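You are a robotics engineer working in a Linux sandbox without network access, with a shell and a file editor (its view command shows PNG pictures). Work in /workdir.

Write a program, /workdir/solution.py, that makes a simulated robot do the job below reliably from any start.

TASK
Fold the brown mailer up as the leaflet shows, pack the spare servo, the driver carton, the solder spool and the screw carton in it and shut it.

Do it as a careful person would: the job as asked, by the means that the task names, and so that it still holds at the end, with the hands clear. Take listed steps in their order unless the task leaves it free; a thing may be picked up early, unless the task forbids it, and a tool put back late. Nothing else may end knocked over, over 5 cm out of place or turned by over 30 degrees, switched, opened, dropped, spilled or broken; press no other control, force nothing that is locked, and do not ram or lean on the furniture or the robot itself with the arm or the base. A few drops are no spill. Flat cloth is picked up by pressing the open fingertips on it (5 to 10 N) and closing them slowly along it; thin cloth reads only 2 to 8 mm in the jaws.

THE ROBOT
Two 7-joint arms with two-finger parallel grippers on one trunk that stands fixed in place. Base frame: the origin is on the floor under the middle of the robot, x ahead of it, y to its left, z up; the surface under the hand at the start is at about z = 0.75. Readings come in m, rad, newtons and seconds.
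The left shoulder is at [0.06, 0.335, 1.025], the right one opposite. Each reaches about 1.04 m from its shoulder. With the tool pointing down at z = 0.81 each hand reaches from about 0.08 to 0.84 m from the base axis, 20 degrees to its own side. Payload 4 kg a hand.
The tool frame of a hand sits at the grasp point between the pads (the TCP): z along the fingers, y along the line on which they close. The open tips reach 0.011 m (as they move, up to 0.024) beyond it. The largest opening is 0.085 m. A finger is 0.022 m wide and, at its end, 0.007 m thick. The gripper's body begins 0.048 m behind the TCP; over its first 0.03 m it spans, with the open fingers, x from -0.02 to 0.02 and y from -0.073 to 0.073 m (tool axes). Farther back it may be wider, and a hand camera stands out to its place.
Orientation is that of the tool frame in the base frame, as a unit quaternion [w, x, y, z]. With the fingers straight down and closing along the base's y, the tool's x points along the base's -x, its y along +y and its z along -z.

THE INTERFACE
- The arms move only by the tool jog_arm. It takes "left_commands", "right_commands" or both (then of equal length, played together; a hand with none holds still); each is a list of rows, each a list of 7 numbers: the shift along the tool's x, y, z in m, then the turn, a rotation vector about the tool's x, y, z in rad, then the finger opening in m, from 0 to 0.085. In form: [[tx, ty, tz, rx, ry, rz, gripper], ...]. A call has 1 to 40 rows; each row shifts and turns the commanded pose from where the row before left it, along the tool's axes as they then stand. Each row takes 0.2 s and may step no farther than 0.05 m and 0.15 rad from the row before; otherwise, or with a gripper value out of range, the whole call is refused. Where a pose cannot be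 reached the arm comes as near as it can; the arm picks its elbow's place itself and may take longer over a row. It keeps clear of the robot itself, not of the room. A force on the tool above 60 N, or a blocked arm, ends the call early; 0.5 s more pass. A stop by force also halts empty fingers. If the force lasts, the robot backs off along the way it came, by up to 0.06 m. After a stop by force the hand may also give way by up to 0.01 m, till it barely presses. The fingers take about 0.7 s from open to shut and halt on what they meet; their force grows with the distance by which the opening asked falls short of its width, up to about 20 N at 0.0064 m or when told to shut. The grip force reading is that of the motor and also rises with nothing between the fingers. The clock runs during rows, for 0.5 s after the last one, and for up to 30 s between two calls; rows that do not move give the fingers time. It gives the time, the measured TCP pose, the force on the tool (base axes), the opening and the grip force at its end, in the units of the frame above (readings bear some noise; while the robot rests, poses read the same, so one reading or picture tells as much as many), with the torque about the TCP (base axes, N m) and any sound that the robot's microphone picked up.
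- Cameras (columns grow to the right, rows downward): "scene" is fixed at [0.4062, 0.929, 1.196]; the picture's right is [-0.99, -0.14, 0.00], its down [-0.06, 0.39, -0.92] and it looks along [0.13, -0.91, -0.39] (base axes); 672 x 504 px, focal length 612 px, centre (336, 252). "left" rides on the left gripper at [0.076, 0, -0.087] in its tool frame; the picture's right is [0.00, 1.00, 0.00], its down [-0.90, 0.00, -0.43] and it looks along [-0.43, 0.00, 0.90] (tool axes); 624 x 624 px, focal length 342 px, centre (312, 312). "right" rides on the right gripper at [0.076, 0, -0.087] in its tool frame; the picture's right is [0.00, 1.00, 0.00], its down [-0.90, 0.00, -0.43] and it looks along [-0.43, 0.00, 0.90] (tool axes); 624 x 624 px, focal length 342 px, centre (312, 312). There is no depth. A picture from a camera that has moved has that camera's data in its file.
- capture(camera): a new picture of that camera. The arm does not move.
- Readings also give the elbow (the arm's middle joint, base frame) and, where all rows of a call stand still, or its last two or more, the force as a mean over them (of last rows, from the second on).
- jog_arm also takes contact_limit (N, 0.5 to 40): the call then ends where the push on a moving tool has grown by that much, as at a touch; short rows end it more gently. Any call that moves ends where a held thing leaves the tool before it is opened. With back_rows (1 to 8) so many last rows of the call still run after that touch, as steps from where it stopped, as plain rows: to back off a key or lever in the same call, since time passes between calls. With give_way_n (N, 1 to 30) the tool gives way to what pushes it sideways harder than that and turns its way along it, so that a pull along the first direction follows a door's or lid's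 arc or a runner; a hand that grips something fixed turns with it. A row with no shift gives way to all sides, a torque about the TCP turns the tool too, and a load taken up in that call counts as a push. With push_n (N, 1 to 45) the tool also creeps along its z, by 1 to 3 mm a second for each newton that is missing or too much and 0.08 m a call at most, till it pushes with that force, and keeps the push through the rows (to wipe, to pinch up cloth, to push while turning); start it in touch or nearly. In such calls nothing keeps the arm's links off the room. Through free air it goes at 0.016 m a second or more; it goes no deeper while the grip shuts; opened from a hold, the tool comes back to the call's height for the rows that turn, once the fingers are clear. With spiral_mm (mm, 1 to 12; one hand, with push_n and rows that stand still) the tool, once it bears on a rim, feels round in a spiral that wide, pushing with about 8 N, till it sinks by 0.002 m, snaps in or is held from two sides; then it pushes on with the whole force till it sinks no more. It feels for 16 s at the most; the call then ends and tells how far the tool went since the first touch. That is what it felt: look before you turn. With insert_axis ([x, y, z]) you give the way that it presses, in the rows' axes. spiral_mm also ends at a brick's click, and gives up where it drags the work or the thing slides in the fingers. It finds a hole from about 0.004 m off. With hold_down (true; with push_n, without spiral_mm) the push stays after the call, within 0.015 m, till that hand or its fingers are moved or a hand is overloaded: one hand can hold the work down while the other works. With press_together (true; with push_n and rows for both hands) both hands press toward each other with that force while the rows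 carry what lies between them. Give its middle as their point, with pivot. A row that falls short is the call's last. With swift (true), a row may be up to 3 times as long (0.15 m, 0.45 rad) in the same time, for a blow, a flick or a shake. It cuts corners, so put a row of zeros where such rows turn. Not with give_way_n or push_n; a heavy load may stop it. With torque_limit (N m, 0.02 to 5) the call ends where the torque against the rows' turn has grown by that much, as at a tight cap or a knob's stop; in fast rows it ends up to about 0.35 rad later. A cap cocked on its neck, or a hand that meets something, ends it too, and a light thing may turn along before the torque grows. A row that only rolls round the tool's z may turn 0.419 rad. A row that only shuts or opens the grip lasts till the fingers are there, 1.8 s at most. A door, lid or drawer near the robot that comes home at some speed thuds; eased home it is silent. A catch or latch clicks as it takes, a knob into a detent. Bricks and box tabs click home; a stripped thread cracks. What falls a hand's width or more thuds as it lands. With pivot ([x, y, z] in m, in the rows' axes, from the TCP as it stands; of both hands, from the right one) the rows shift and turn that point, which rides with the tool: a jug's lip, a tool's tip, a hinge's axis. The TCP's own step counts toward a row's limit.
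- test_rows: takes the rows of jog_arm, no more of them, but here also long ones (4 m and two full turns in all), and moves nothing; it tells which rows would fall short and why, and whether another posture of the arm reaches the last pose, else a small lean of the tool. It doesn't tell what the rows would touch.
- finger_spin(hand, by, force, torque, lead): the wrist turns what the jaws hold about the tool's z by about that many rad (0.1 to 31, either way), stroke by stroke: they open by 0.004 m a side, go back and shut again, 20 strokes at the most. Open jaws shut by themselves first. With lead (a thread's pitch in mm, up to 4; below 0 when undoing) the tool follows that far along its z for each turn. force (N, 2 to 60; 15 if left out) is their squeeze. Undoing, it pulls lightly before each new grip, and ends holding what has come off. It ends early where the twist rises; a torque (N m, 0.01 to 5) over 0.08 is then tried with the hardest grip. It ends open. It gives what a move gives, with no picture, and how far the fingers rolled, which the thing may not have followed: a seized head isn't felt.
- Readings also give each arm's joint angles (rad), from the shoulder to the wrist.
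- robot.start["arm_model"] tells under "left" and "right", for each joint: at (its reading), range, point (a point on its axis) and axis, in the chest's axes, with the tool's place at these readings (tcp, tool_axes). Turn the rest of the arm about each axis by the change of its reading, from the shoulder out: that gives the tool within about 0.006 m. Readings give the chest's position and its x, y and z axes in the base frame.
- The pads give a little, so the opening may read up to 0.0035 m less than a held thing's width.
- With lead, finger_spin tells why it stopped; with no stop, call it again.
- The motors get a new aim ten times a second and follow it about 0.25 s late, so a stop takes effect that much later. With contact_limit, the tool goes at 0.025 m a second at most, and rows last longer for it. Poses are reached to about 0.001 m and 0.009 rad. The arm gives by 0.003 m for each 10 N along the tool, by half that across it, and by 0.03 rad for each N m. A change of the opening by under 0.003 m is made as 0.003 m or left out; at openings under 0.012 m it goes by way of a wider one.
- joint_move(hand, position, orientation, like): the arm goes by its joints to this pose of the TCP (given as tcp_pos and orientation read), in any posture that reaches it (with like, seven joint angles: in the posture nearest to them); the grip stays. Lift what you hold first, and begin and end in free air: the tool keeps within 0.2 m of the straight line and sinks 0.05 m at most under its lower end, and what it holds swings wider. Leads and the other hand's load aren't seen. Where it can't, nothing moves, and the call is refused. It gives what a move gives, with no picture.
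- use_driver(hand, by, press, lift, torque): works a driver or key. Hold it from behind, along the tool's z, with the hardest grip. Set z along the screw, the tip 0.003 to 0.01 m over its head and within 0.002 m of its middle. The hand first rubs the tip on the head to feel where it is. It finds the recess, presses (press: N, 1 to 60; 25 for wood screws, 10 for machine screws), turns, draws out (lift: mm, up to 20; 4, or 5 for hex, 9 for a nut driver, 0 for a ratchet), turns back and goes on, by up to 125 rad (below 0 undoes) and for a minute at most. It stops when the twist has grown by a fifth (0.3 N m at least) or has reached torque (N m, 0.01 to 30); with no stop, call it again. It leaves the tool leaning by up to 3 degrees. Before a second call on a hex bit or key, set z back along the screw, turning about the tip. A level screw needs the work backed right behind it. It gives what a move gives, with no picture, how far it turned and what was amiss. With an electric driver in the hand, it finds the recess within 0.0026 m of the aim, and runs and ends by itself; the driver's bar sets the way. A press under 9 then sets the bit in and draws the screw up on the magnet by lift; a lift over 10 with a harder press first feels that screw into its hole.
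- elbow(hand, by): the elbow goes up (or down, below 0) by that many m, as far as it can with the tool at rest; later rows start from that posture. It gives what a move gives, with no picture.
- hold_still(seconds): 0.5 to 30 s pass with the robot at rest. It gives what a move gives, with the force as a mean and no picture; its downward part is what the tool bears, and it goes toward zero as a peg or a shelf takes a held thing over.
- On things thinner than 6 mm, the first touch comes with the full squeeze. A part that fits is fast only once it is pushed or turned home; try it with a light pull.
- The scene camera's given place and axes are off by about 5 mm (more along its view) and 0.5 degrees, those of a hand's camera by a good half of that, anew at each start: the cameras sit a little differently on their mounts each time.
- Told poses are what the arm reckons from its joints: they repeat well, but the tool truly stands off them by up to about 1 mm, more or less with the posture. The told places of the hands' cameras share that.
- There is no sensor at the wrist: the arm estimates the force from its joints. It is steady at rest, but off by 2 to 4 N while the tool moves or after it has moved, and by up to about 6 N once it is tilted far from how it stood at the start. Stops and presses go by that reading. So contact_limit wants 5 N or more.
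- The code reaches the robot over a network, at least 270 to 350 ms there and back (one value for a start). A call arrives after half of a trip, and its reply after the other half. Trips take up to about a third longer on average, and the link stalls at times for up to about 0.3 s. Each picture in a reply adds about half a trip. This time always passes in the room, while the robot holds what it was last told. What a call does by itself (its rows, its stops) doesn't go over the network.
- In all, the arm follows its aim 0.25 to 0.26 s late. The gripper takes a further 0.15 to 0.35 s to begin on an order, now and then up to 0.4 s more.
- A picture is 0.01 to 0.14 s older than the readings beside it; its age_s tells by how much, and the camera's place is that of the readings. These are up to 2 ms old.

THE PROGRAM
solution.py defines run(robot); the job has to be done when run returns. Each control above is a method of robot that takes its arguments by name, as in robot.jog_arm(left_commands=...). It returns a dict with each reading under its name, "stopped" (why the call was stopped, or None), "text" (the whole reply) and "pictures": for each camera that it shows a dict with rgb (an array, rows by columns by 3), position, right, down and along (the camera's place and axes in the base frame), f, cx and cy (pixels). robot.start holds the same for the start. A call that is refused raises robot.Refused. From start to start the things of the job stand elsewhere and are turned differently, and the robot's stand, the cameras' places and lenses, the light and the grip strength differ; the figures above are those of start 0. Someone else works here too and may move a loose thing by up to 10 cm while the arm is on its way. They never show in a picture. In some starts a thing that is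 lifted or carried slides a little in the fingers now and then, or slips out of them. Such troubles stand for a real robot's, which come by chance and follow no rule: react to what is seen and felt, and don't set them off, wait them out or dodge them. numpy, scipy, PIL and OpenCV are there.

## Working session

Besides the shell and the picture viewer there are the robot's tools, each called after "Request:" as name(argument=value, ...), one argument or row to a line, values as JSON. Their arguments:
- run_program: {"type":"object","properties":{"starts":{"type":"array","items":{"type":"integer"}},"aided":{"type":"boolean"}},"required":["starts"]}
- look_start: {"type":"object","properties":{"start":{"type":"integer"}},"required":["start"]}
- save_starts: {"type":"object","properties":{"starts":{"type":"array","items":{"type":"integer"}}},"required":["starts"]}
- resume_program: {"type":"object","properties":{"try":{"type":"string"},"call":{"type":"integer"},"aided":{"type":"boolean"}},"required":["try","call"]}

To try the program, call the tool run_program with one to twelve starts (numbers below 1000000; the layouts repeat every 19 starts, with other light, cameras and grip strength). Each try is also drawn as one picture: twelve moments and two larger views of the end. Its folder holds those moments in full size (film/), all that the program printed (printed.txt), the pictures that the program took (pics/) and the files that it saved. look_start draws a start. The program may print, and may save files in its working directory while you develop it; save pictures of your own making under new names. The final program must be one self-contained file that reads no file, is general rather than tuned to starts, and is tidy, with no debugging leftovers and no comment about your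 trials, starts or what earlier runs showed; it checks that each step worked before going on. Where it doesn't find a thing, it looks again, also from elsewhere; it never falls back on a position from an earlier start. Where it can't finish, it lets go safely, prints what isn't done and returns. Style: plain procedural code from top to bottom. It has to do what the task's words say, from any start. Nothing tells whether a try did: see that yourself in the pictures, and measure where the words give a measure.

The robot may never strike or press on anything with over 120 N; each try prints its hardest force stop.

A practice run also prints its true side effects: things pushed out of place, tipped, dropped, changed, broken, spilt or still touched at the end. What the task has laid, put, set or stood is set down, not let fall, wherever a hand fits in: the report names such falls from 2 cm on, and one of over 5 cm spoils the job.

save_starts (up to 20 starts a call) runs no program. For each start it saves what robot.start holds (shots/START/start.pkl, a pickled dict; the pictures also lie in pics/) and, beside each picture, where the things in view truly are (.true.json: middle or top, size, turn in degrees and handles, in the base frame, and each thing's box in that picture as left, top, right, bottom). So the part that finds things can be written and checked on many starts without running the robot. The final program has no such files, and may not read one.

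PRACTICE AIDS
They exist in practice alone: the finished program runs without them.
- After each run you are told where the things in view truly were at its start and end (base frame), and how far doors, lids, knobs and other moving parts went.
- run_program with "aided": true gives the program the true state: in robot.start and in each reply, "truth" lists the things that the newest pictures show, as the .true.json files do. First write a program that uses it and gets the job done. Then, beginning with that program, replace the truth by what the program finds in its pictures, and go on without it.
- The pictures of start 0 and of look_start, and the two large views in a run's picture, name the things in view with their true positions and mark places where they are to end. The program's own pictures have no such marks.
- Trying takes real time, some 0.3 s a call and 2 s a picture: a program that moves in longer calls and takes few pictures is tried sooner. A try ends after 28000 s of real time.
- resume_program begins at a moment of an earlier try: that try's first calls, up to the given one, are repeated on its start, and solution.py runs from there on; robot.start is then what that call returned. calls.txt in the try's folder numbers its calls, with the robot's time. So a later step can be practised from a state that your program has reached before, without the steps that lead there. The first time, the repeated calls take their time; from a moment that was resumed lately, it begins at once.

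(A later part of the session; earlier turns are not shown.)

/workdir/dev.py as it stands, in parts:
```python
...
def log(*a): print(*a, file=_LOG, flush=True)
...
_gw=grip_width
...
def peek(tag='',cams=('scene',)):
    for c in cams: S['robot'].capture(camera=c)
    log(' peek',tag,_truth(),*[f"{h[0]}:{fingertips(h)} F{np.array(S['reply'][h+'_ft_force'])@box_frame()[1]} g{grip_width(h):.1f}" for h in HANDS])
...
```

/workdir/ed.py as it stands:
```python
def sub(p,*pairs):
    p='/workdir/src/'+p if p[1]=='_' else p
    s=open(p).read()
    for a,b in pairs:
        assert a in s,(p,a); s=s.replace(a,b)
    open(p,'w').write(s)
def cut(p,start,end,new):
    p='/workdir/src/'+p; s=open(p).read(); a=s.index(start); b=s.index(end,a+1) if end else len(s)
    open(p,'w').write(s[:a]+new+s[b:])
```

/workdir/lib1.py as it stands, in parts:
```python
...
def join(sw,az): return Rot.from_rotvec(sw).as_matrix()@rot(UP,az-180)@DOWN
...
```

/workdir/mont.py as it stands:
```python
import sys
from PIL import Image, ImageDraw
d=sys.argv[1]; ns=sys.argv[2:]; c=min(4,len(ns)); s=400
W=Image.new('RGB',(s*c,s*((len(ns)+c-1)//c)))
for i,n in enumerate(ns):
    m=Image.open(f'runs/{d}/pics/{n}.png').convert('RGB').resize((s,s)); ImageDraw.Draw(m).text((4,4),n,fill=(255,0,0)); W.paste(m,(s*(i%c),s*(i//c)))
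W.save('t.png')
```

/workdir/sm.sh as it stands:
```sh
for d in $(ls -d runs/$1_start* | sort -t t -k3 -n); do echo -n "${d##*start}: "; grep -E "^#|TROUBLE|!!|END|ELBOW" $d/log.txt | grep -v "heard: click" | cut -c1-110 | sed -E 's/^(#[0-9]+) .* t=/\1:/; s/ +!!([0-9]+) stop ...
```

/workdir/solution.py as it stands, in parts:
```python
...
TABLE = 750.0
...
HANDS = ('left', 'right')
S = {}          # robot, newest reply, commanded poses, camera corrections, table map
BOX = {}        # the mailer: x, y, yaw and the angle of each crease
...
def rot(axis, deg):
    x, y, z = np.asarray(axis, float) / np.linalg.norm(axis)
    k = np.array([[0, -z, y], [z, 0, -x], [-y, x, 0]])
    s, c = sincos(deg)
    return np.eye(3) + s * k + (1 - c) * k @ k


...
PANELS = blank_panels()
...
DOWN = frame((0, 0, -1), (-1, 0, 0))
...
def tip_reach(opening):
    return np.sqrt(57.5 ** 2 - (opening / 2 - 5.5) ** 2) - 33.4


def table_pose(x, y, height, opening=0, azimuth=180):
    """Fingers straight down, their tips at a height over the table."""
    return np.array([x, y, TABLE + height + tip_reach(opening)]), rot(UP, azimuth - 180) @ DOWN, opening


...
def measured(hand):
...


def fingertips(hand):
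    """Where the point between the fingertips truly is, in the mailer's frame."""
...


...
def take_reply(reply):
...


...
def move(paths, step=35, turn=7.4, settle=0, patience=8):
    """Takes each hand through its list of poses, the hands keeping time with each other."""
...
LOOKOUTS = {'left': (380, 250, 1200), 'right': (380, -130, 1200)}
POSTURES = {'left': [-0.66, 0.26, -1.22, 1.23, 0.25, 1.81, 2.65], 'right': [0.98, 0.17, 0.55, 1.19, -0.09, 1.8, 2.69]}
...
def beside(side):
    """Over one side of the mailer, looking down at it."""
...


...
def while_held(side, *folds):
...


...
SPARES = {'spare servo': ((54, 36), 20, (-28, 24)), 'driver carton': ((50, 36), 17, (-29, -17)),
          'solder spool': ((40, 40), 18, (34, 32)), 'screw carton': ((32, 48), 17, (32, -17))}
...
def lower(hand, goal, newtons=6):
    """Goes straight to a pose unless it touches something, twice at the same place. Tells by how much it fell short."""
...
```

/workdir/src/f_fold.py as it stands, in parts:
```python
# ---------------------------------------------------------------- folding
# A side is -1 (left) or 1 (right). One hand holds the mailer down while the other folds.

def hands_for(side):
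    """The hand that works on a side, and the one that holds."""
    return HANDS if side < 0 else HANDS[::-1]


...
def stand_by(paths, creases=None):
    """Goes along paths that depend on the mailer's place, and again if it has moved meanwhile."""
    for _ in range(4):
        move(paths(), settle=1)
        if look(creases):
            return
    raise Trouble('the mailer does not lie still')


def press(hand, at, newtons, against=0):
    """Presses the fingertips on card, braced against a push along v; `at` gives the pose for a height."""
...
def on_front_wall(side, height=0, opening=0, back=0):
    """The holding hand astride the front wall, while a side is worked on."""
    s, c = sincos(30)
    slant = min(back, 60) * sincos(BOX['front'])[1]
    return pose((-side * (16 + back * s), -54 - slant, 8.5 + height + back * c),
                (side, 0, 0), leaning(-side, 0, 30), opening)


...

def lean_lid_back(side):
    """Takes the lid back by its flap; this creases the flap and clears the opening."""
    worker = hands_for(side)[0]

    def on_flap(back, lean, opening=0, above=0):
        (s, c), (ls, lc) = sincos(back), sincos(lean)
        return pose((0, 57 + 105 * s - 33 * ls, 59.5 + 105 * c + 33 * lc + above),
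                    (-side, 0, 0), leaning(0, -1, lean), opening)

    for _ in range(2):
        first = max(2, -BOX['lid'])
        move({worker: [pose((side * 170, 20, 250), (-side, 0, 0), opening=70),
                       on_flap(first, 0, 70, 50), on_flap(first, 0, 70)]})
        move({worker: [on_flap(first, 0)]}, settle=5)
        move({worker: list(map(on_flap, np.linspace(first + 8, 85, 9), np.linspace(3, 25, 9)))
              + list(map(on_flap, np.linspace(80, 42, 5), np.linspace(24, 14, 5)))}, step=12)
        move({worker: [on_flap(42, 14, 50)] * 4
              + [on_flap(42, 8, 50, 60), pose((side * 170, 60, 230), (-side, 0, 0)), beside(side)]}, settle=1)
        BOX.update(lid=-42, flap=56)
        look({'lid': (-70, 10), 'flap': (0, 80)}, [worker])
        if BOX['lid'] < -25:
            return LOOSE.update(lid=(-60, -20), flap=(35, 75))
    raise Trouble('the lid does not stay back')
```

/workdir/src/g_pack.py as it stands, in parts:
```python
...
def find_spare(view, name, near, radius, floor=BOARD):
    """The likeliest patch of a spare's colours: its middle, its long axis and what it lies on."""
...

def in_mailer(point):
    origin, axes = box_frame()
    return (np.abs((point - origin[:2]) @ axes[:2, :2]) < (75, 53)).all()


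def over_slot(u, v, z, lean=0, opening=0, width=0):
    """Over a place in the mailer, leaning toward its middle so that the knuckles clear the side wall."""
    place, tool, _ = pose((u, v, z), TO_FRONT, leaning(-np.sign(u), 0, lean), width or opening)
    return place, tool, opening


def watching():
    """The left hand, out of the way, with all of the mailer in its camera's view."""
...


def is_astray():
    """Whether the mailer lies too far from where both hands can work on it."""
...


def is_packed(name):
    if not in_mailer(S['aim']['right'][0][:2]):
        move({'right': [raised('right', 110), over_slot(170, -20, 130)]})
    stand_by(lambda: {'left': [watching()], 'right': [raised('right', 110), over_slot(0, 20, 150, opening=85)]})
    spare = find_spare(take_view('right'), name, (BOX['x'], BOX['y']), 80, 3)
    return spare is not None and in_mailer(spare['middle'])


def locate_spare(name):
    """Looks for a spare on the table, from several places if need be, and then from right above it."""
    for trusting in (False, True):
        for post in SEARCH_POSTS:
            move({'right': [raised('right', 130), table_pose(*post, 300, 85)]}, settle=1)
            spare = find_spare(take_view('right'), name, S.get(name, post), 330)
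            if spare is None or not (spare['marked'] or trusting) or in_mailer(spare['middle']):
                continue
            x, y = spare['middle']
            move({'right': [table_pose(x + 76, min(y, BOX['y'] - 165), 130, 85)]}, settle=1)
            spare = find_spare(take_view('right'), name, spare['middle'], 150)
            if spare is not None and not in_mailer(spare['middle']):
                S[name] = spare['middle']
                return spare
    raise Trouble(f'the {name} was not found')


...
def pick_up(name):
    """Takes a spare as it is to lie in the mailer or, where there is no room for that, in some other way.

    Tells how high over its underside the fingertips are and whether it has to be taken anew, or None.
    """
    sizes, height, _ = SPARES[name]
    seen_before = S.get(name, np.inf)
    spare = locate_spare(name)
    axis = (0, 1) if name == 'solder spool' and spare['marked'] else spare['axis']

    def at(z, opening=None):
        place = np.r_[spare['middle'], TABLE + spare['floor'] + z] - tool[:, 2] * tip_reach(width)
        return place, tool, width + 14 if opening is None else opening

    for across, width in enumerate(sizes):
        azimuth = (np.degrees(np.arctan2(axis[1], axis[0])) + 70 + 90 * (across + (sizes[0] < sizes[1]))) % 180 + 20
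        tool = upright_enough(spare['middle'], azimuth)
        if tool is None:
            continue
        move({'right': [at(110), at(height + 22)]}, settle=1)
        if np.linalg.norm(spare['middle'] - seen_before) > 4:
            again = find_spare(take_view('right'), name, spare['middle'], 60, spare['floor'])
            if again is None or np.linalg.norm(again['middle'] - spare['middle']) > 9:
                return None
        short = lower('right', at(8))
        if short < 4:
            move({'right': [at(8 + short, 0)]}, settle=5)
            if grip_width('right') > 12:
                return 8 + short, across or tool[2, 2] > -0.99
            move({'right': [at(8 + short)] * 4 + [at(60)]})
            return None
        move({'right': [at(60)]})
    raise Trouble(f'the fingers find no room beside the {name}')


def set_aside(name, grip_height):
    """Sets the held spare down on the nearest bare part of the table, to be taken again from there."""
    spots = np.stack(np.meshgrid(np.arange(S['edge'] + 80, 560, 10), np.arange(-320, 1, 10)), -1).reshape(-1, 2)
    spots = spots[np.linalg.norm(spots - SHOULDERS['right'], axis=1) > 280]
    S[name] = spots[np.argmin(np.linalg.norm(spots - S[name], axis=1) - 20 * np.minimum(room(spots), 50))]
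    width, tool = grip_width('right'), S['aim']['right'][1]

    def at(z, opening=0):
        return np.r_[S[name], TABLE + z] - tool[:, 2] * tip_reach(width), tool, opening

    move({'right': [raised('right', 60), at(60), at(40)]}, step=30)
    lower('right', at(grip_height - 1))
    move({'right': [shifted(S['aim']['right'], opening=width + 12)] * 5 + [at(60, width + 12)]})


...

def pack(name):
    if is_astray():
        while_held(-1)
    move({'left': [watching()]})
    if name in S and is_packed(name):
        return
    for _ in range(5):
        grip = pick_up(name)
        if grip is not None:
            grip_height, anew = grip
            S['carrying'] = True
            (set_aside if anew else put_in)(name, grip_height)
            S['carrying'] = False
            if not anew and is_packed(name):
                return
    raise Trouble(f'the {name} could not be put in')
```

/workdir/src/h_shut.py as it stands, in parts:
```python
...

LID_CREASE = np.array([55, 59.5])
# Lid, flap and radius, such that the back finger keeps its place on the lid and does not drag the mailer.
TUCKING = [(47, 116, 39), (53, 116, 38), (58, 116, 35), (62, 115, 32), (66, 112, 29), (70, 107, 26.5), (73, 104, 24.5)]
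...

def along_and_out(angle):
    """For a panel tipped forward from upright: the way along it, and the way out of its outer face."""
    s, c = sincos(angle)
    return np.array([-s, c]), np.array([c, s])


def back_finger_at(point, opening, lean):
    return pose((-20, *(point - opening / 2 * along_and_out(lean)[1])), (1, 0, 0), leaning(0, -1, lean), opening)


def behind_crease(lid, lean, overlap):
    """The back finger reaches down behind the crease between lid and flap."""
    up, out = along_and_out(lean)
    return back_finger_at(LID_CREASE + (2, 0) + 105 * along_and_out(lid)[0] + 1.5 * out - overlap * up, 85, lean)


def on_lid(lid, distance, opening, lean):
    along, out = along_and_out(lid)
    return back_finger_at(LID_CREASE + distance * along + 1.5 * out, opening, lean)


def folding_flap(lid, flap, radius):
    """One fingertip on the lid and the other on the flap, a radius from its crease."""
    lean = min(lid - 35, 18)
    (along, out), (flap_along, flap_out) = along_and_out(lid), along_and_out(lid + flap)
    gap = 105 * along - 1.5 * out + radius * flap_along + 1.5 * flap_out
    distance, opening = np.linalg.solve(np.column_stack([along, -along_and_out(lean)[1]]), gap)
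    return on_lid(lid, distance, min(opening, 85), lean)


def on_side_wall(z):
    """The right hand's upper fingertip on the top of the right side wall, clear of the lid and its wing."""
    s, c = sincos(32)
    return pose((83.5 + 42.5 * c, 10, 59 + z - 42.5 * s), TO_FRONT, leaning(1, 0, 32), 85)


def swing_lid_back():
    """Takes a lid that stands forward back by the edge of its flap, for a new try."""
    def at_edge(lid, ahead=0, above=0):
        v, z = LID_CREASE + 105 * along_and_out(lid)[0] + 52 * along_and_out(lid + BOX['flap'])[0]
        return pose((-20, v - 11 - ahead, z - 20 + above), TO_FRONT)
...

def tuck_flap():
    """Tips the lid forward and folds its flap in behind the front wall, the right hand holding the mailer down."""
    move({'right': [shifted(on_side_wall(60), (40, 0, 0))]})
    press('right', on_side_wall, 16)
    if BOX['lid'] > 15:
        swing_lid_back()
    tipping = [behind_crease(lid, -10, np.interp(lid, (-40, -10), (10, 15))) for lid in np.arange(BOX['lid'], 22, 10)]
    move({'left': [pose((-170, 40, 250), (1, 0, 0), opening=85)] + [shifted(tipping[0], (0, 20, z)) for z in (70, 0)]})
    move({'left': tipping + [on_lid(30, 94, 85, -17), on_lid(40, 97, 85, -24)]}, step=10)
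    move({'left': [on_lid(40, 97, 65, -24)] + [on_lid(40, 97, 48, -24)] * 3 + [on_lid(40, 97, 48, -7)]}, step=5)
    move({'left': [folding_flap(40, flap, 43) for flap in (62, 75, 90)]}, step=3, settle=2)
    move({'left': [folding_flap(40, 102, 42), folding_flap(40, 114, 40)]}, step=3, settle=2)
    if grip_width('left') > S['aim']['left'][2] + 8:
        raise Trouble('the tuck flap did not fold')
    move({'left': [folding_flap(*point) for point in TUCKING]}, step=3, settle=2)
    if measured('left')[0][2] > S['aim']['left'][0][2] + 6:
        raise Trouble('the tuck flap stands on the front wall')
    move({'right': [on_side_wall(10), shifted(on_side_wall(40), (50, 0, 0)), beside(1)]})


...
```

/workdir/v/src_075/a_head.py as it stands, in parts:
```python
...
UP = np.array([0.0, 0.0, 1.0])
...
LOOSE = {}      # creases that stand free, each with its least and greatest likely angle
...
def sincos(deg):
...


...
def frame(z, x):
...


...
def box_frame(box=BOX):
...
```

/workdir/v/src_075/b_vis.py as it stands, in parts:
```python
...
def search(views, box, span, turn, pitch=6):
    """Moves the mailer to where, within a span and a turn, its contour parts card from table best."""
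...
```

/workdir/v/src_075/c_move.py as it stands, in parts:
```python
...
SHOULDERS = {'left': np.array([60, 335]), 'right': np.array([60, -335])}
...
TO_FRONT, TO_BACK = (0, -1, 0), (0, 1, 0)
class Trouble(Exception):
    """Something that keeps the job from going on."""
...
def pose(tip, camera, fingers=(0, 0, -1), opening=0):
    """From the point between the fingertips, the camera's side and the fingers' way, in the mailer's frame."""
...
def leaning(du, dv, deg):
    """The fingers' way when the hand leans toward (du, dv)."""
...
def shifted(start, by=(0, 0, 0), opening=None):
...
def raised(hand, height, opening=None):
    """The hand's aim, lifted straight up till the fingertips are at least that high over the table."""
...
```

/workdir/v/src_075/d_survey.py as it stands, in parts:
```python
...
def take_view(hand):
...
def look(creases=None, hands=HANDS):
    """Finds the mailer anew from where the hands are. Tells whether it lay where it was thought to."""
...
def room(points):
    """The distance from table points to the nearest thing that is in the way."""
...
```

View /workdir/t.png

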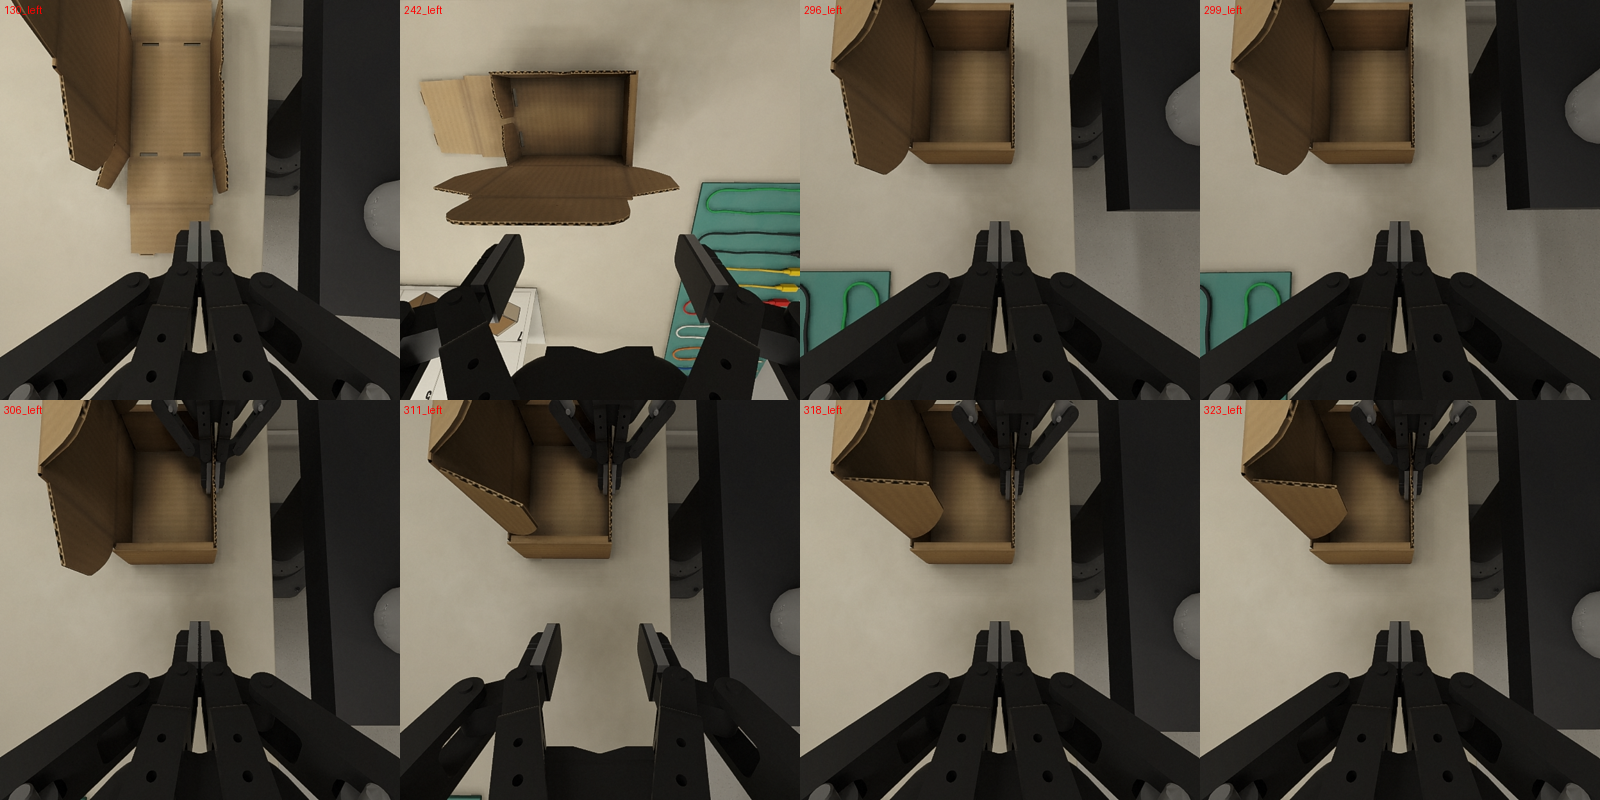

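```bash
cd /workdir; python3 mont.py 075_start103 221_right 226_right 243_right 246_left 247_right 250_right 255_right 293_right; sed -n '186,222p' runs/075_start103/calls.txt | tr '\n' ';'
```

```text
186 466.0 s jog_arm;187 466.4 s capture;188 470.6 s jog_arm;189 472.5 s jog_arm;190 473.7 s elbow;191 476.3 s jog_arm;192 480.6 s elbow;193 482.3 s jog_arm;194 484.6 s jog_arm;195 486.3 s jog_arm;196 488.0 s jog_arm;197 489.9 s jog_arm;198 491.1 s jog_arm;199 492.6 s jog_arm;200 496.8 s jog_arm;201 497.2 s capture;202 497.7 s capture;203 501.8 s jog_arm;204 503.7 s jog_arm;205 504.0 s capture;206 504.6 s capture;207 506.4 s jog_arm;208 506.8 s capture;209 507.3 s capture;210 510.7 s jog_arm;211 513.2 s jog_arm;212 515.4 s jog_arm;213 517.1 s jog_arm;214 517.5 s capture;215 520.7 s jog_arm;216 522.6 s jog_arm;217 524.4 s jog_arm;218 526.0 s jog_arm;219 527.9 s jog_arm;220 532.6 s jog_arm;221 535.7 s jog_arm;222 537.5 s jog_arm;
```

View /workdir/t.png

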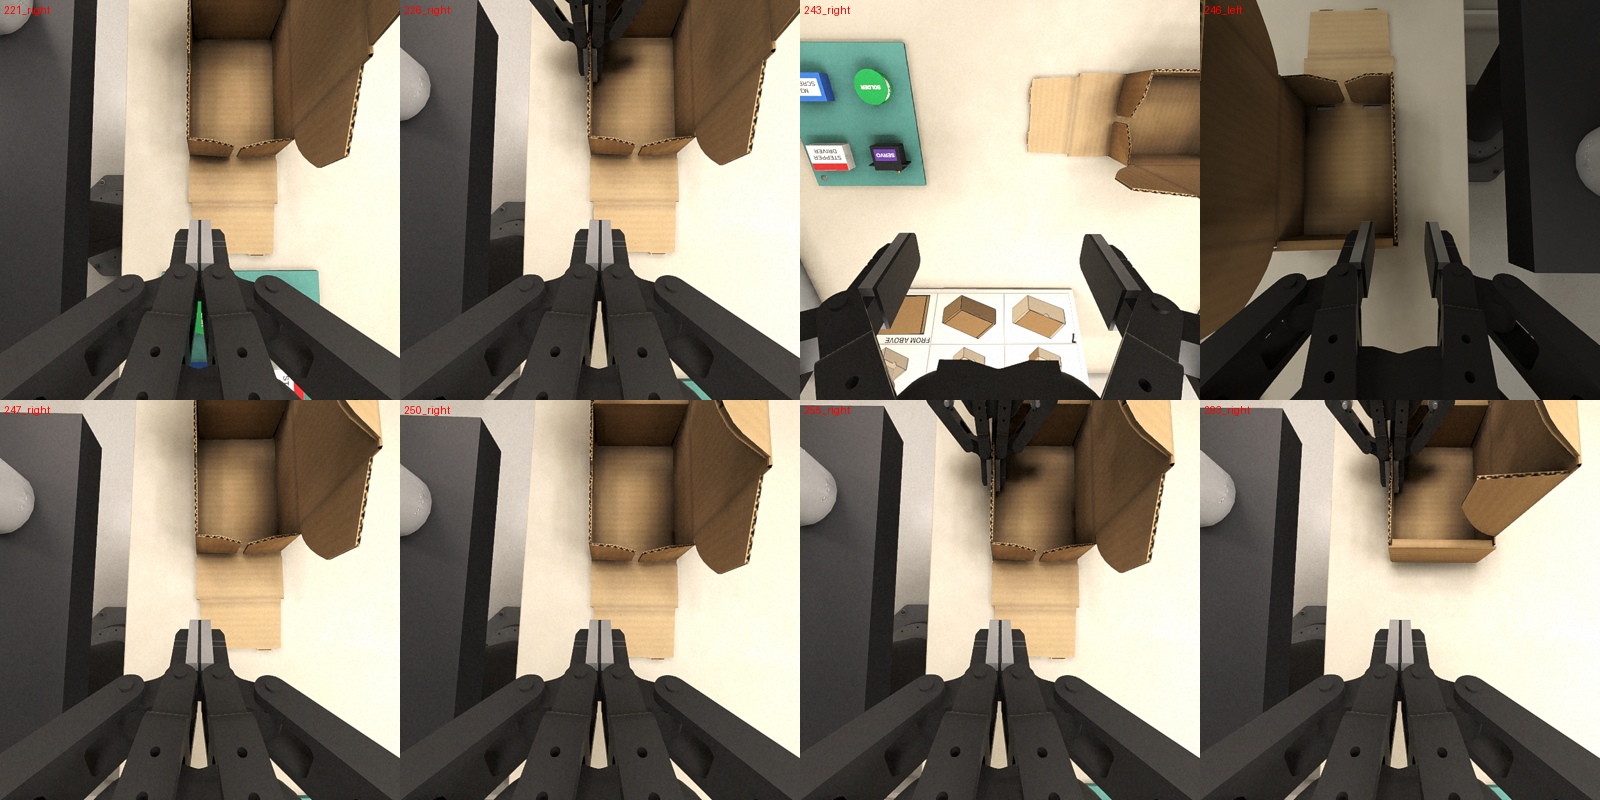

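```bash
cd /workdir; python3 mont.py 075_start111 301_left 312_right 315_left 321_left 322_right 331_right 334_left 336_left 338_left 346_left 352_left 358_left
```

```text
(no output)
```

View /workdir/t.png

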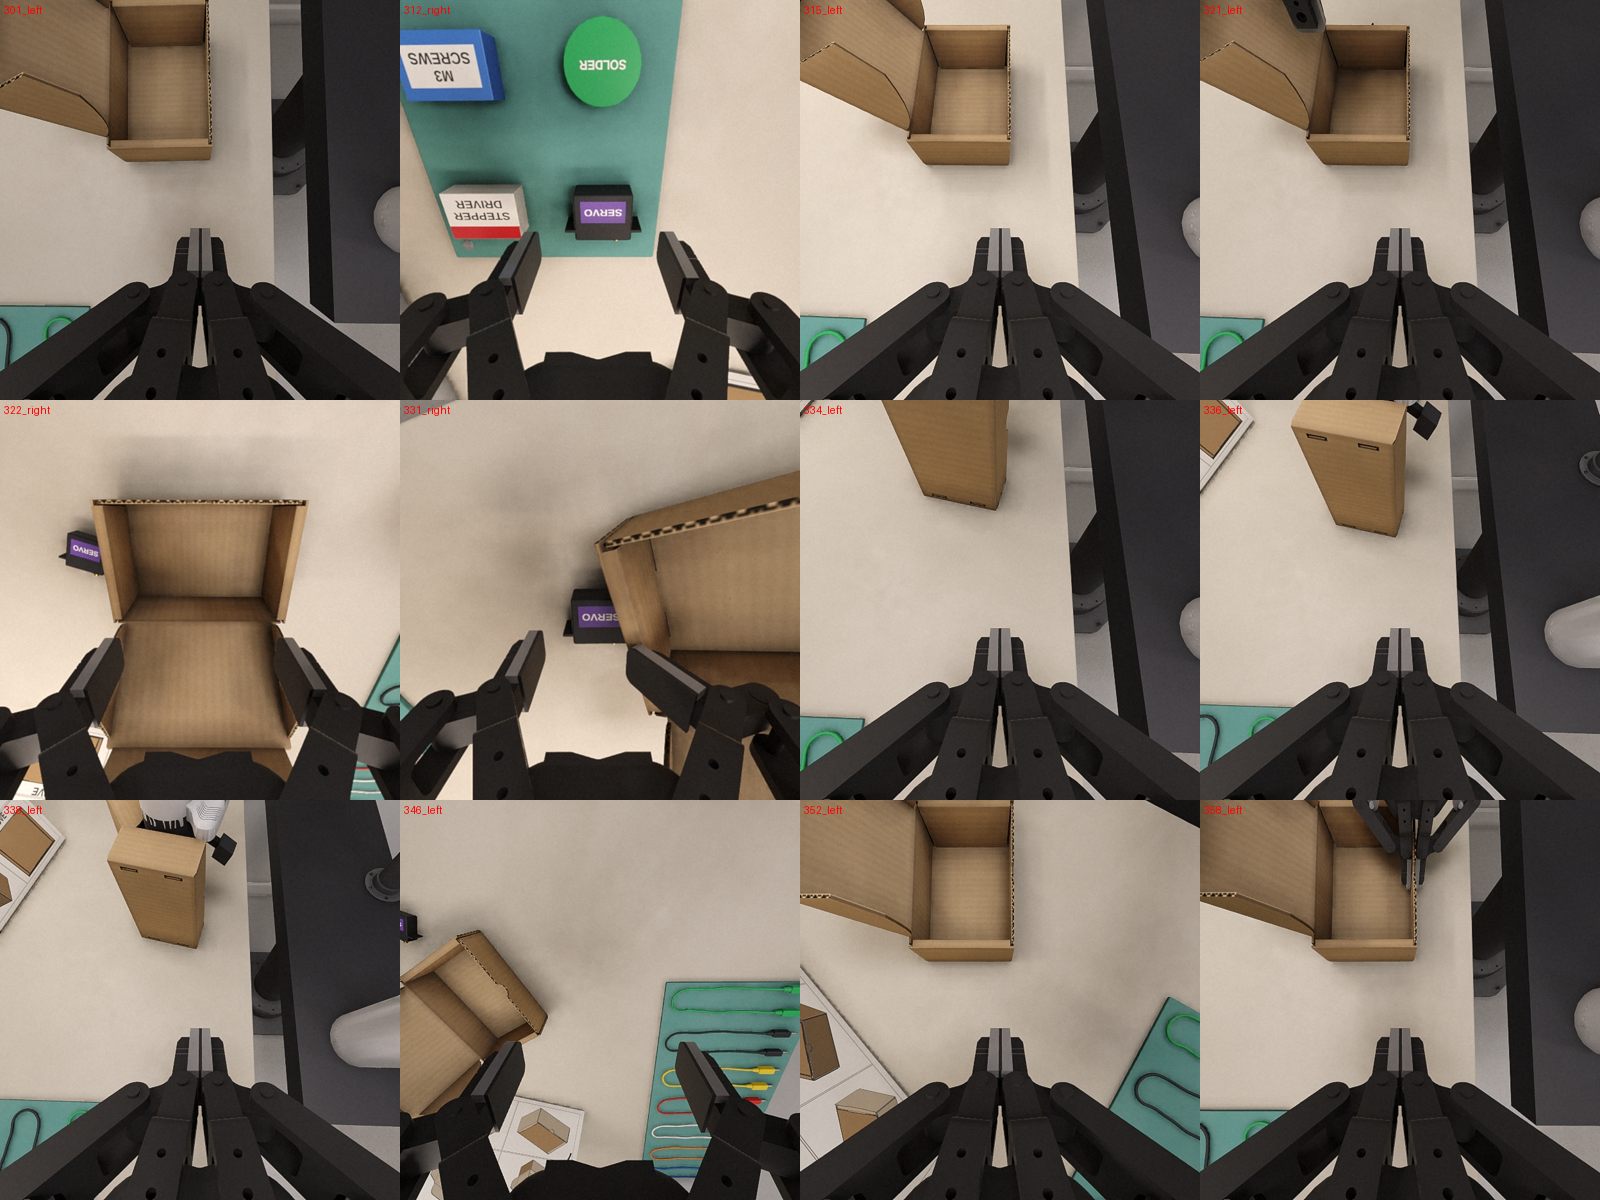

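```bash
cd /workdir
python3 - <<'E'
import glob
src=''.join(open(f).read() for f in sorted(glob.glob('src/[a-x]_*.py')))
open('solution.py','w').write(src+'''
def run(robot):
    S.update(robot=robot, reply=robot.start); BOX.update(dict.fromkeys(PANELS,0))
    T={}
    def see():
        for c in ('scene','right'): T.update({t['name']:t for t in robot.capture(camera=c)['truth']})
    T.update({t['name']:t for t in robot.start['truth']})
    for hand in HANDS:
        take_reply(robot.joint_move(hand=hand, position=[c / 1000 for c in LOOKOUTS[hand]], orientation=[0, 0, 1, 0], like=POSTURES[hand]))
    S['aim'] = {hand: (*measured(hand), 85) for hand in HANDS}
    see(); m=T['brown mailer']; BOX.update(x=1000*m['centre'][0],y=1000*m['centre'][1],yaw=m['yaw'])
    move({'left':[table_pose(BOX['x']+20,BOX['y']+150,60),table_pose(BOX['x']+20,BOX['y']+150,-1)]})
    for k,name in enumerate(SPARES):
        t=T[name]; x,y=1000*np.array(t['centre'][:2]); h=SPARES[name][1]; az=(t['yaw']+70+90)%180+20+0
        az=(t['yaw']-20)%180+20
        X,Y=BOX['x']-30+20*k*0,BOX['y']-60
        move({'right':[table_pose(x,y,100,60,az),table_pose(x,y,14,60,az)]}); p=table_pose(x,y,14,36,az)
        move({'right':[(*p[:2],0)]},settle=5)
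        move({'right':[(*table_pose(*q,36,a)[:2],0) for q,a in (((x,y,60),az),((X,Y,60),180),((X,Y,11),180))]},settle=1)
        move({'right':[table_pose(X,Y,11,50)]*4+[table_pose(X,Y,60,50),table_pose(X,Y,60)]},settle=3)
        see(); a=1000*np.array(T[name]['centre'])
        def at(dx,dy,z): return np.array([X+dx,Y+dy,TABLE+z])-R[:,2]*tip_reach(0),R,0
        R=DOWN@rot((1,0,0),8*(k%2))
        move({'right':[at(0,0,h+15)]},settle=1); f0=np.array(S['reply']['right_ft_force'])
        s=lower('right',at(0,0,0)); z=fingertips('right')[2]; f1=np.array(S['reply']['right_ft_force'])
        dx,dy=[(0,50),(50,0),(-45,0),(0,-40)][k]
        move({'right':[at(0,0,h+3-2.5),at(dx,dy,h+3-2.5)]},step=6,settle=1); f2=np.array(S['reply']['right_ft_force'])
        move({'right':[at(dx,dy,70)]}); see(); b=1000*np.array(T[name]['centre'])
        print(name,(a-(X,Y,750)).round(),'touch z',round(z,1),(f1-f0).round(),(f2-f0).round(),'asked',dx,dy,'moved',(b-a).round())
''')
E
```

```text
(no output)
```

Request:
run_program(
  starts=[5],
  aided=true,
)

```text
start 5: the program ran to its end; ended at 135 s after 66 calls; force stops 0; side effects: spares box left side is still touched; picture: runs/076_start5/film.png
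truly, at the start (base frame, m): brown mailer middle [0.39, 0.251, 0.751], turned -92.0 degrees; spare servo middle [0.503, -0.059, 0.766], turned -87.0 degrees; brown mailer inside top [0.394, 0.251, 0.753], turned -92.0 degrees; driver carton middle [0.507, -0.143, 0.764], turned -87.0 degrees; solder spool middle [0.413, -0.064, 0.765], turned -87.0 degrees; screw carton middle [0.417, -0.148, 0.764], turned -87.0 degrees; brown mailer left lid wing middle [0.558, 0.339, 0.751], turned to 0.0 degrees (shut 90.0, open 0.0); brown mailer left back ear middle [0.475, 0.352, 0.751], turned to 0.0 degrees (shut 90.0, open 0.0); brown mailer lid middle [0.554, 0.246, 0.751], turned to -0.0 degrees (shut 90.0, open 0.0); brown mailer back wall middle [0.473, 0.248, 0.751], turned to -0.0 degrees (shut 90.0, open 0.0); brown mailer tuck flap middle [0.632, 0.244, 0.751], turned to -0.0 degrees (shut 90.0, open 0.0); brown mailer left outer wall middle [0.393, 0.363, 0.751], turned to -0.0 degrees (shut 90.0, open 0.0); brown mailer left wall top middle [0.394, 0.396, 0.751], turned to 0.0 degrees (shut 90.0, open 0.0); picking board middle [0.46, -0.103, 0.753], turned -87.0 degrees; brown mailer left inner wall middle [0.395, 0.427, 0.751], turned to 0.0 degrees (shut 90.0, open 0.0); brown mailer right lid wing middle [0.553, 0.153, 0.751], turned to 0.0 degrees (shut 90.0, open 0.0)
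truly, at the end (base frame, m): brown mailer middle [0.412, 0.264, 0.751], turned -89.0 degrees; spare servo middle [0.384, 0.259, 0.763], turned 0.0 degrees; brown mailer inside top [0.416, 0.264, 0.753], turned -89.0 degrees; driver carton middle [0.413, 0.201, 0.761], turned -13.0 degrees; solder spool middle [0.32, 0.214, 0.762], turned -7.0 degrees; screw carton middle [0.371, 0.18, 0.77], turned -26.0 degrees; brown mailer left wall top middle [0.41, 0.409, 0.751], turned to -0.1 degrees (shut 90.0, open 0.0); brown mailer left outer wall middle [0.41, 0.376, 0.752], turned to 0.0 degrees (shut 90.0, open 0.0); brown mailer left inner wall middle [0.41, 0.44, 0.752], turned to 0.3 degrees (shut 90.0, open 0.0); brown mailer left back ear middle [0.492, 0.368, 0.752], turned to 0.1 degrees (shut 90.0, open 0.0); brown mailer left front ear middle [0.329, 0.366, 0.752], turned to 0.0 degrees (shut 90.0, open 0.0); brown mailer right front ear middle [0.331, 0.159, 0.751], turned to 0.0 degrees (shut 90.0, open 0.0); brown mailer right outer wall middle [0.413, 0.151, 0.751], turned to -0.0 degrees (shut 90.0, open 0.0); brown mailer right wall top middle [0.413, 0.119, 0.752], turned to 0.2 degrees (shut 90.0, open 0.0); brown mailer right inner wall middle [0.414, 0.087, 0.752], turned to 0.1 degrees (shut 90.0, open 0.0); brown mailer front wall middle [0.329, 0.263, 0.751], turned to 0.0 degrees (shut 90.0, open 0.0)
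truly, parts that move: brown mailer left lid wing turns from 90 (shut) to 0 (open) degrees: 0 at the start, 0 to 0 on the way, 0 at the end; brown mailer left back ear turns from 90 (shut) to 0 (open) degrees: 0 at the start, 0 to 0.1 on the way, 0.1 at the end; brown mailer lid turns from 90 (shut) to 0 (open) degrees: -0 at the start, -0 to -0 on the way, -0 at the end; brown mailer back wall turns from 90 (shut) to 0 (open) degrees: -0 at the start, -0 to -0 on the way, 0 at the end; brown mailer tuck flap turns from 90 (shut) to 0 (open) degrees: -0 at the start, -0 to -0 on the way, -0 at the end; brown mailer left outer wall turns from 90 (shut) to 0 (open) degrees: -0 at the start, -0 to -0 on the way, 0 at the end; brown mailer left wall top turns from 90 (shut) to 0 (open) degrees: 0 at the start, -0.7 to 0 on the way, -0.1 at the end; brown mailer left inner wall turns from 90 (shut) to 0 (open) degrees: 0 at the start, 0 to 0.7 on the way, 0.3 at the end
spare servo [ 1.  1. 13.] touch z 23.1 [-0. -1.  1.] [-0. -1.  4.] asked 0 50 moved [ 1. 50.  0.]
driver carton [ 0.  1. 11.] touch z 20.6 [0. 0. 2.] [-3.  0.  5.] asked 50 0 moved [32.  0.  0.]
solder spool [ 2.  1. 12.] touch z 21.4 [ 0. -2. -0.] [2. 0. 3.] asked -45 0 moved [-34.   2.   0.]
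screw carton [ 1.  3. 29.] touch z 38.7 [ 1.  2. -9.] [  0.   2. -11.] asked 0 -40 moved [ 10. -14.  -9.]
```

```bash
cd /workdir; cat > e.py <<'E'
from ed import *
# higher pinch when filled
sub('f_fold.py',('''    """The holding hand astride the front wall, while a side is worked on."""
''','''    """The holding hand astride the front wall while a side is worked on, above any spares that lie inside."""
'''),("-54 - slant, 8.5 + height + back * c)","-54 - slant, (33 if 'filled' in S else 8.5) + height + back * c)"))
cut('f_fold.py','def lean_lid_back(side):',None,'''def along_and_out(angle):
    """For a panel tipped forward from upright: the way (v, z) along it, and the way out of its outer face."""
    s, c = sincos(angle)
    return np.array([-s, c]), np.array([c, s])


def push_lid_back():
    """Takes the lid back by the edge of its flap, where that is bent too far to be pinched."""
    def at_edge(lid, ahead=0, above=0):
        v, z = LID_CREASE + 105 * along_and_out(lid)[0] + 52 * along_and_out(lid + BOX['flap'])[0]
        return pose((-30, v - 11 - ahead, z - 20 + above), TO_FRONT)

    move({'left': [pose((-170, -90, 220), (1, 0, 0)), at_edge(BOX['lid'], 15, 70), at_edge(BOX['lid'], 15)]})
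    move({'left': [at_edge(lid) for lid in np.arange(BOX['lid'], -98, -7)]}, step=10, settle=10)
    move({'left': [at_edge(lid) for lid in (-80, -65, -50, -35, -20)] + [at_edge(0, 20), pose((-170, 20, 230), (1, 0, 0))]})


def lean_lid_back(side):
    """Takes the lid back by its flap; this creases the flap and clears the opening."""
    def on_flap(back, lean, opening=0, above=0):
        (s, c), (ls, lc) = sincos(back), sincos(lean)
        return pose((0, 57 + 105 * s - 33 * ls, 59.5 + 105 * c + 33 * lc + above),
                    (1, 0, 0), leaning(0, -1, lean), opening)

    for _ in range(2):
        if BOX['flap'] > 35:
            push_lid_back()
        else:
            first = max(2, -BOX['lid'])
            move({'left': [pose((-170, 20, 250), (1, 0, 0), opening=70), on_flap(first, 0, 70, 50), on_flap(first, 0, 70)]})
            move({'left': [on_flap(first, 0)]}, settle=5)
            move({'left': list(map(on_flap, np.linspace(first + 8, 85, 9), np.linspace(3, 25, 9)))
                  + list(map(on_flap, np.linspace(80, 42, 5), np.linspace(24, 14, 5)))}, step=12)
            move({'left': [on_flap(42, 14, 50)] * 4 + [on_flap(42, 8, 50, 60), pose((-170, 60, 230), (1, 0, 0))]})
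        move({'left': [beside(side)]}, settle=1)
        BOX.update(lid=-42, flap=56)
        look({'lid': (-70, 10), 'flap': (0, 80)}, ['left'])
        if BOX['lid'] < -25:
            return LOOSE.update(lid=(-60, -20), flap=(35, 75))
    raise Trouble('the lid does not stay back')
''')
sub('f_fold.py',('''while the other folds.

''','''while the other folds.

LID_CREASE = np.array([55, 59.5])


'''))
cut('h_shut.py','def along_and_out','def back_finger_at','')
cut('h_shut.py','def on_side_wall','def tuck_flap','')
sub('h_shut.py',("LID_CREASE = np.array([55, 59.5])\n",""),
("""    move({'right': [shifted(on_side_wall(60), (40, 0, 0))]})
    press('right', on_side_wall, 16)
    if BOX['lid'] > 15:
        swing_lid_back()
""","""    hold_down(1)
    if BOX['lid'] > 15:
        push_lid_back()
        move({'left': [watching()]}, settle=1)
        BOX['lid'] = -35
        look(hands=['left'])
        if BOX['lid'] > 15:
            raise Trouble('the lid does not come back')
"""),
("""    move({'right': [on_side_wall(10), shifted(on_side_wall(40), (50, 0, 0)), beside(1)]})
""","""    lift_off(1)
"""))
cut('g_pack.py','def in_mailer(point):','def over_slot','''def on_plan(point):
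    """A table point's (u, v) in the mailer's frame."""
    origin, axes = box_frame()
    return (point - origin[:2]) @ axes[:2, :2]


def in_mailer(point):
    return (np.abs(on_plan(point)) < (75, 53)).all()


def by_mailer(point):
    """Whether a hand that takes something from this point would catch the mailer."""
    return (np.abs(on_plan(point) - (0, 20)) < (165, 150)).all()


''')
cut('g_pack.py','def is_packed(name):','def locate_spare','''def on_side_wall(side, z):
    """A hand's upper fingertip on the top of a side wall, clear of the lid and its wing."""
    s, c = sincos(32)
    return pose((side * (83.5 + 42.5 * c), 10, 59 + z - 42.5 * s), TO_FRONT, leaning(side, 0, 32), 85)


def hold_down(side):
    hand = hands_for(side)[0]
    move({hand: [shifted(on_side_wall(side, 60), (side * 40, 0, 0))]})
    press(hand, lambda z: on_side_wall(side, z), 16)


def lift_off(side):
    move({hands_for(side)[0]: [on_side_wall(side, 10), shifted(on_side_wall(side, 40), (side * 50, 0, 0)), beside(side)]})


def drag(start, goal):
    """Slides a spare within the mailer by a fingertip on its top."""
    def at(point, z):
        return pose((*point, z), TO_FRONT, leaning(-np.clip(point[0] / 45, -1, 1), 0, 8))

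    hold_down(-1)
    move({'right': [at(start, 90), at(start, 60)]}, settle=1)
    lower('right', at(start, 12))
    top = fingertips('right')[2]
    move({'right': [at(start, top - 4), at(goal, top - 4)]}, step=6, settle=1)
    move({'right': [at(goal, 80)]})
    lift_off(-1)


def is_packed(name):
    """Whether a spare lies in the mailer. One that lies off its place there is slid to it."""
    if not in_mailer(S['aim']['right'][0][:2]):
        move({'right': [raised('right', 110), over_slot(170, -20, 130)]})
    for slides_left in (2, 1, 0):
        stand_by(lambda: {'left': [watching()], 'right': [raised('right', 110), over_slot(0, 20, 150, opening=85)]})
        spare = find_spare(take_view('right'), name, (BOX['x'], BOX['y']), 80, 3)
        if spare is None or not in_mailer(spare['middle']):
            return False
        if not slides_left or np.linalg.norm(on_plan(spare['middle']) - SPARES[name][2]) < 10:
            return True
        drag(on_plan(spare['middle']), SPARES[name][2])


''')
sub('g_pack.py',("""    spare = locate_spare(name)
    axis =""","""    spare = locate_spare(name)
    if by_mailer(spare['middle']):
        while_held(1)
        spare = locate_spare(name)
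        if by_mailer(spare['middle']):
            raise Trouble(f'the {name} lies too close to the mailer')
    axis ="""),
("across or tool[2, 2] > -0.99","across or tool[2, 2] > -0.99 or is_astray()"),
("np.arange(S['edge'] + 80, 560, 10), np.arange(-320, 1, 10)","np.arange(S['edge'] + 50, 600, 10), np.arange(-330, -29, 10)"))
cut('g_pack.py','def pack(name):',None,'''def pack(name):
    for attempt in range(6):
        if is_astray():
            while_held(-1)
        move({'left': [watching()]})
        if attempt == 0 and name in S and is_packed(name):
            return
        grip = pick_up(name)
        if grip is not None:
            grip_height, anew = grip
            S.update(carrying=True, filled=True)
            (set_aside if anew else put_in)(name, grip_height)
            S['carrying'] = False
            if not anew and is_packed(name):
                return
    raise Trouble(f'the {name} could not be put in')
''')
sub('x_run.py',("""                look(creases)
            return
""","""                look(creases)
            if BOX['back'] > 50:
                move({hand: [shifted(beside(side), 110 * UP), beside(side)] for side, hand in zip((-1, 1), HANDS)})
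            return
"""))
E
python3 e.py; python3 - <<'E'
import glob,pickle,zlib,base64,numpy as np,re
exec(''.join(open(f).read() for f in sorted(glob.glob('src/[a-x]_*.py'))))
seen={}
for f in sorted(glob.glob('runs/0[67]*_start*/state1.txt')): seen[int(re.search(r'start(\d+)',f).group(1))%19]=f
for k,f in sorted(seen.items()):
    s,b,_=pickle.loads(zlib.decompress(base64.b64decode(open(f).read()))); S.update(s); S['room']=S['room'].astype(float)
    spots = np.stack(np.meshgrid(np.arange(S['edge'] + 50, 600, 10), np.arange(-330, -29, 10)), -1).reshape(-1, 2)
    spots = spots[np.linalg.norm(spots - SHOULDERS['right'], axis=1) > 280]
    p=spots[np.argmin(np.linalg.norm(spots - (365,60), axis=1) - 20 * np.minimum(room(spots), 50))]
    print(k,S['edge'],p,room(p),end=' | ')
E
```

```text
0 288.0 [368. -30.] 68.0 | 1 186.0 [406. -30.] 51.0 | 2 237.0 [477. -30.] 50.0 | 3 237.0 [367. -30.] 120.0 | 4 186.0 [446. -30.] 59.0 | 5 237.0 [307. -30.] 51.0 | 6 288.0 [368. -30.] 98.0 | 7 186.0 [306. -30.] 55.0 | 8 237.0 [537. -30.] 55.0 | 9 237.0 [367. -30.] 100.0 | 10 186.0 [366. -30.] 120.0 | 11 237.0 [367. -30.] 77.0 | 12 288.0 [368. -30.] 120.0 | 13 189.0 [369. -30.] 102.0 | 14 189.0 [249. -30.] 51.0 | 15 285.0 [365. -30.] 96.0 | 16 237.0 [367. -30.] 120.0 | 17 237.0 [347. -30.] 56.0 | 18 186.0 [276. -30.] 56.0 | 
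```

```bash
cd /workdir; sed -i "s/np.arange(-330, -29, 10)/np.arange(-330, -39, 10)/" src/g_pack.py; cat steps0.py | head -20; cat mk.py; cat > spoil_drop.py <<'E'

# forced troubles (dev only)
_rng=[]; _dropped=set()
def _R():
    if not _rng: _rng.append(np.random.default_rng(int(S['robot'].start['pictures']['scene']['rgb'].astype(np.int64).sum())))
    return _rng[0]
_put=put_in
def put_in(name,gh):
    if name in _dropped or _R().random()>0.7:
        _dropped.add(name); return _put(name,gh)
    _dropped.add(name); u,v=SPARES[name][2]; w=_gw('right'); ud=_R().uniform(max(u+15,20),135); vd=_R().uniform(-24,-12)
    look(hands=['left'])
    move({'right':[raised('right',85),over_slot(170,-20,85,0,0,w),over_slot(ud,vd,85,0,0,w)]},step=30)
    move({'right':[shifted(S['aim']['right'],opening=w+8)]},settle=3); move({'right':[shifted(S['aim']['right'],opening=0)]},settle=4)
    log(f'DROP {name} at {ud:.0f},{vd:.0f}')
_lean=lean_lid_back; _once=set()
def lean_lid_back(side):
    if 'lean' not in _once and _R().random()<0.35:
        move({'left':[pose((-170,90,250),(1,0,0)),pose((-40,90,250),TO_BACK),pose((-40,85,198),TO_BACK)]})
        move({'left':[pose((-40,50,192),TO_BACK),pose((-40,22,170),TO_BACK),pose((-40,15,150),TO_BACK)]},step=10,settle=3)
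        move({'left':[pose((-40,15,250),TO_BACK),pose((-170,20,250),(1,0,0)),beside(-1)]},settle=1); log('BENT'); peek('bent')
    _once.add('lean'); _lean(side)
_wing=fold_wing
def fold_wing(side):
    if ('w',side) not in _once and _R().random()<0.25:
        _once.add(('w',side)); raise Trouble('forced')
    _once.add(('w',side)); _wing(side)
E
cat >> dev.py <<'E'
_felt=felt
def felt(h):
    import sys
    r=_felt(h)
    if sys._getframe(1).f_code.co_name=='roll_side': log('  felt',r,fingertips(h))
    return r
_drag=drag
def drag(a,b):
    log('DRAG',np.round(a),b); _drag(a,b)
E
cat steps0.py spoil_drop.py > steps.py; python3 mk.py; sed -i 's/TROUBLE|!!|END|ELBOW/TROUBLE|!!|END|ELBOW|DROP|DRAG|BENT|FAIL/' sm.sh
```

```text
AFTER=''
"mk.py [last] | mk.py RUN:first:last ... : dev build (state chosen by the robot's time)"
import sys,glob,re
src=''.join(open(f).read() for f in sorted(glob.glob('src/[a-x]_*.py')))
last=99; states=[]
for a in sys.argv[1:]:
    if ':' not in a: last=int(a); continue
    run,first,l=a.split(':'); d=glob.glob(f'runs/{run}')[0]
    line=[x for x in open(f'{d}/log.txt') if x.startswith(f'#{first} ')][0]; print(d,line.strip())
    states.append((float(re.search(r't=(\d+)',line).group(1)),int(first),int(l),open(f'{d}/state{first}.txt').read()))
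open('solution.py','w').write(src+open('dev.py').read()+open('steps.py').read()+f'\nLAST={last}\nSTATES={states!r}\n')
compile(open('solution.py').read(),'s','exec')
```

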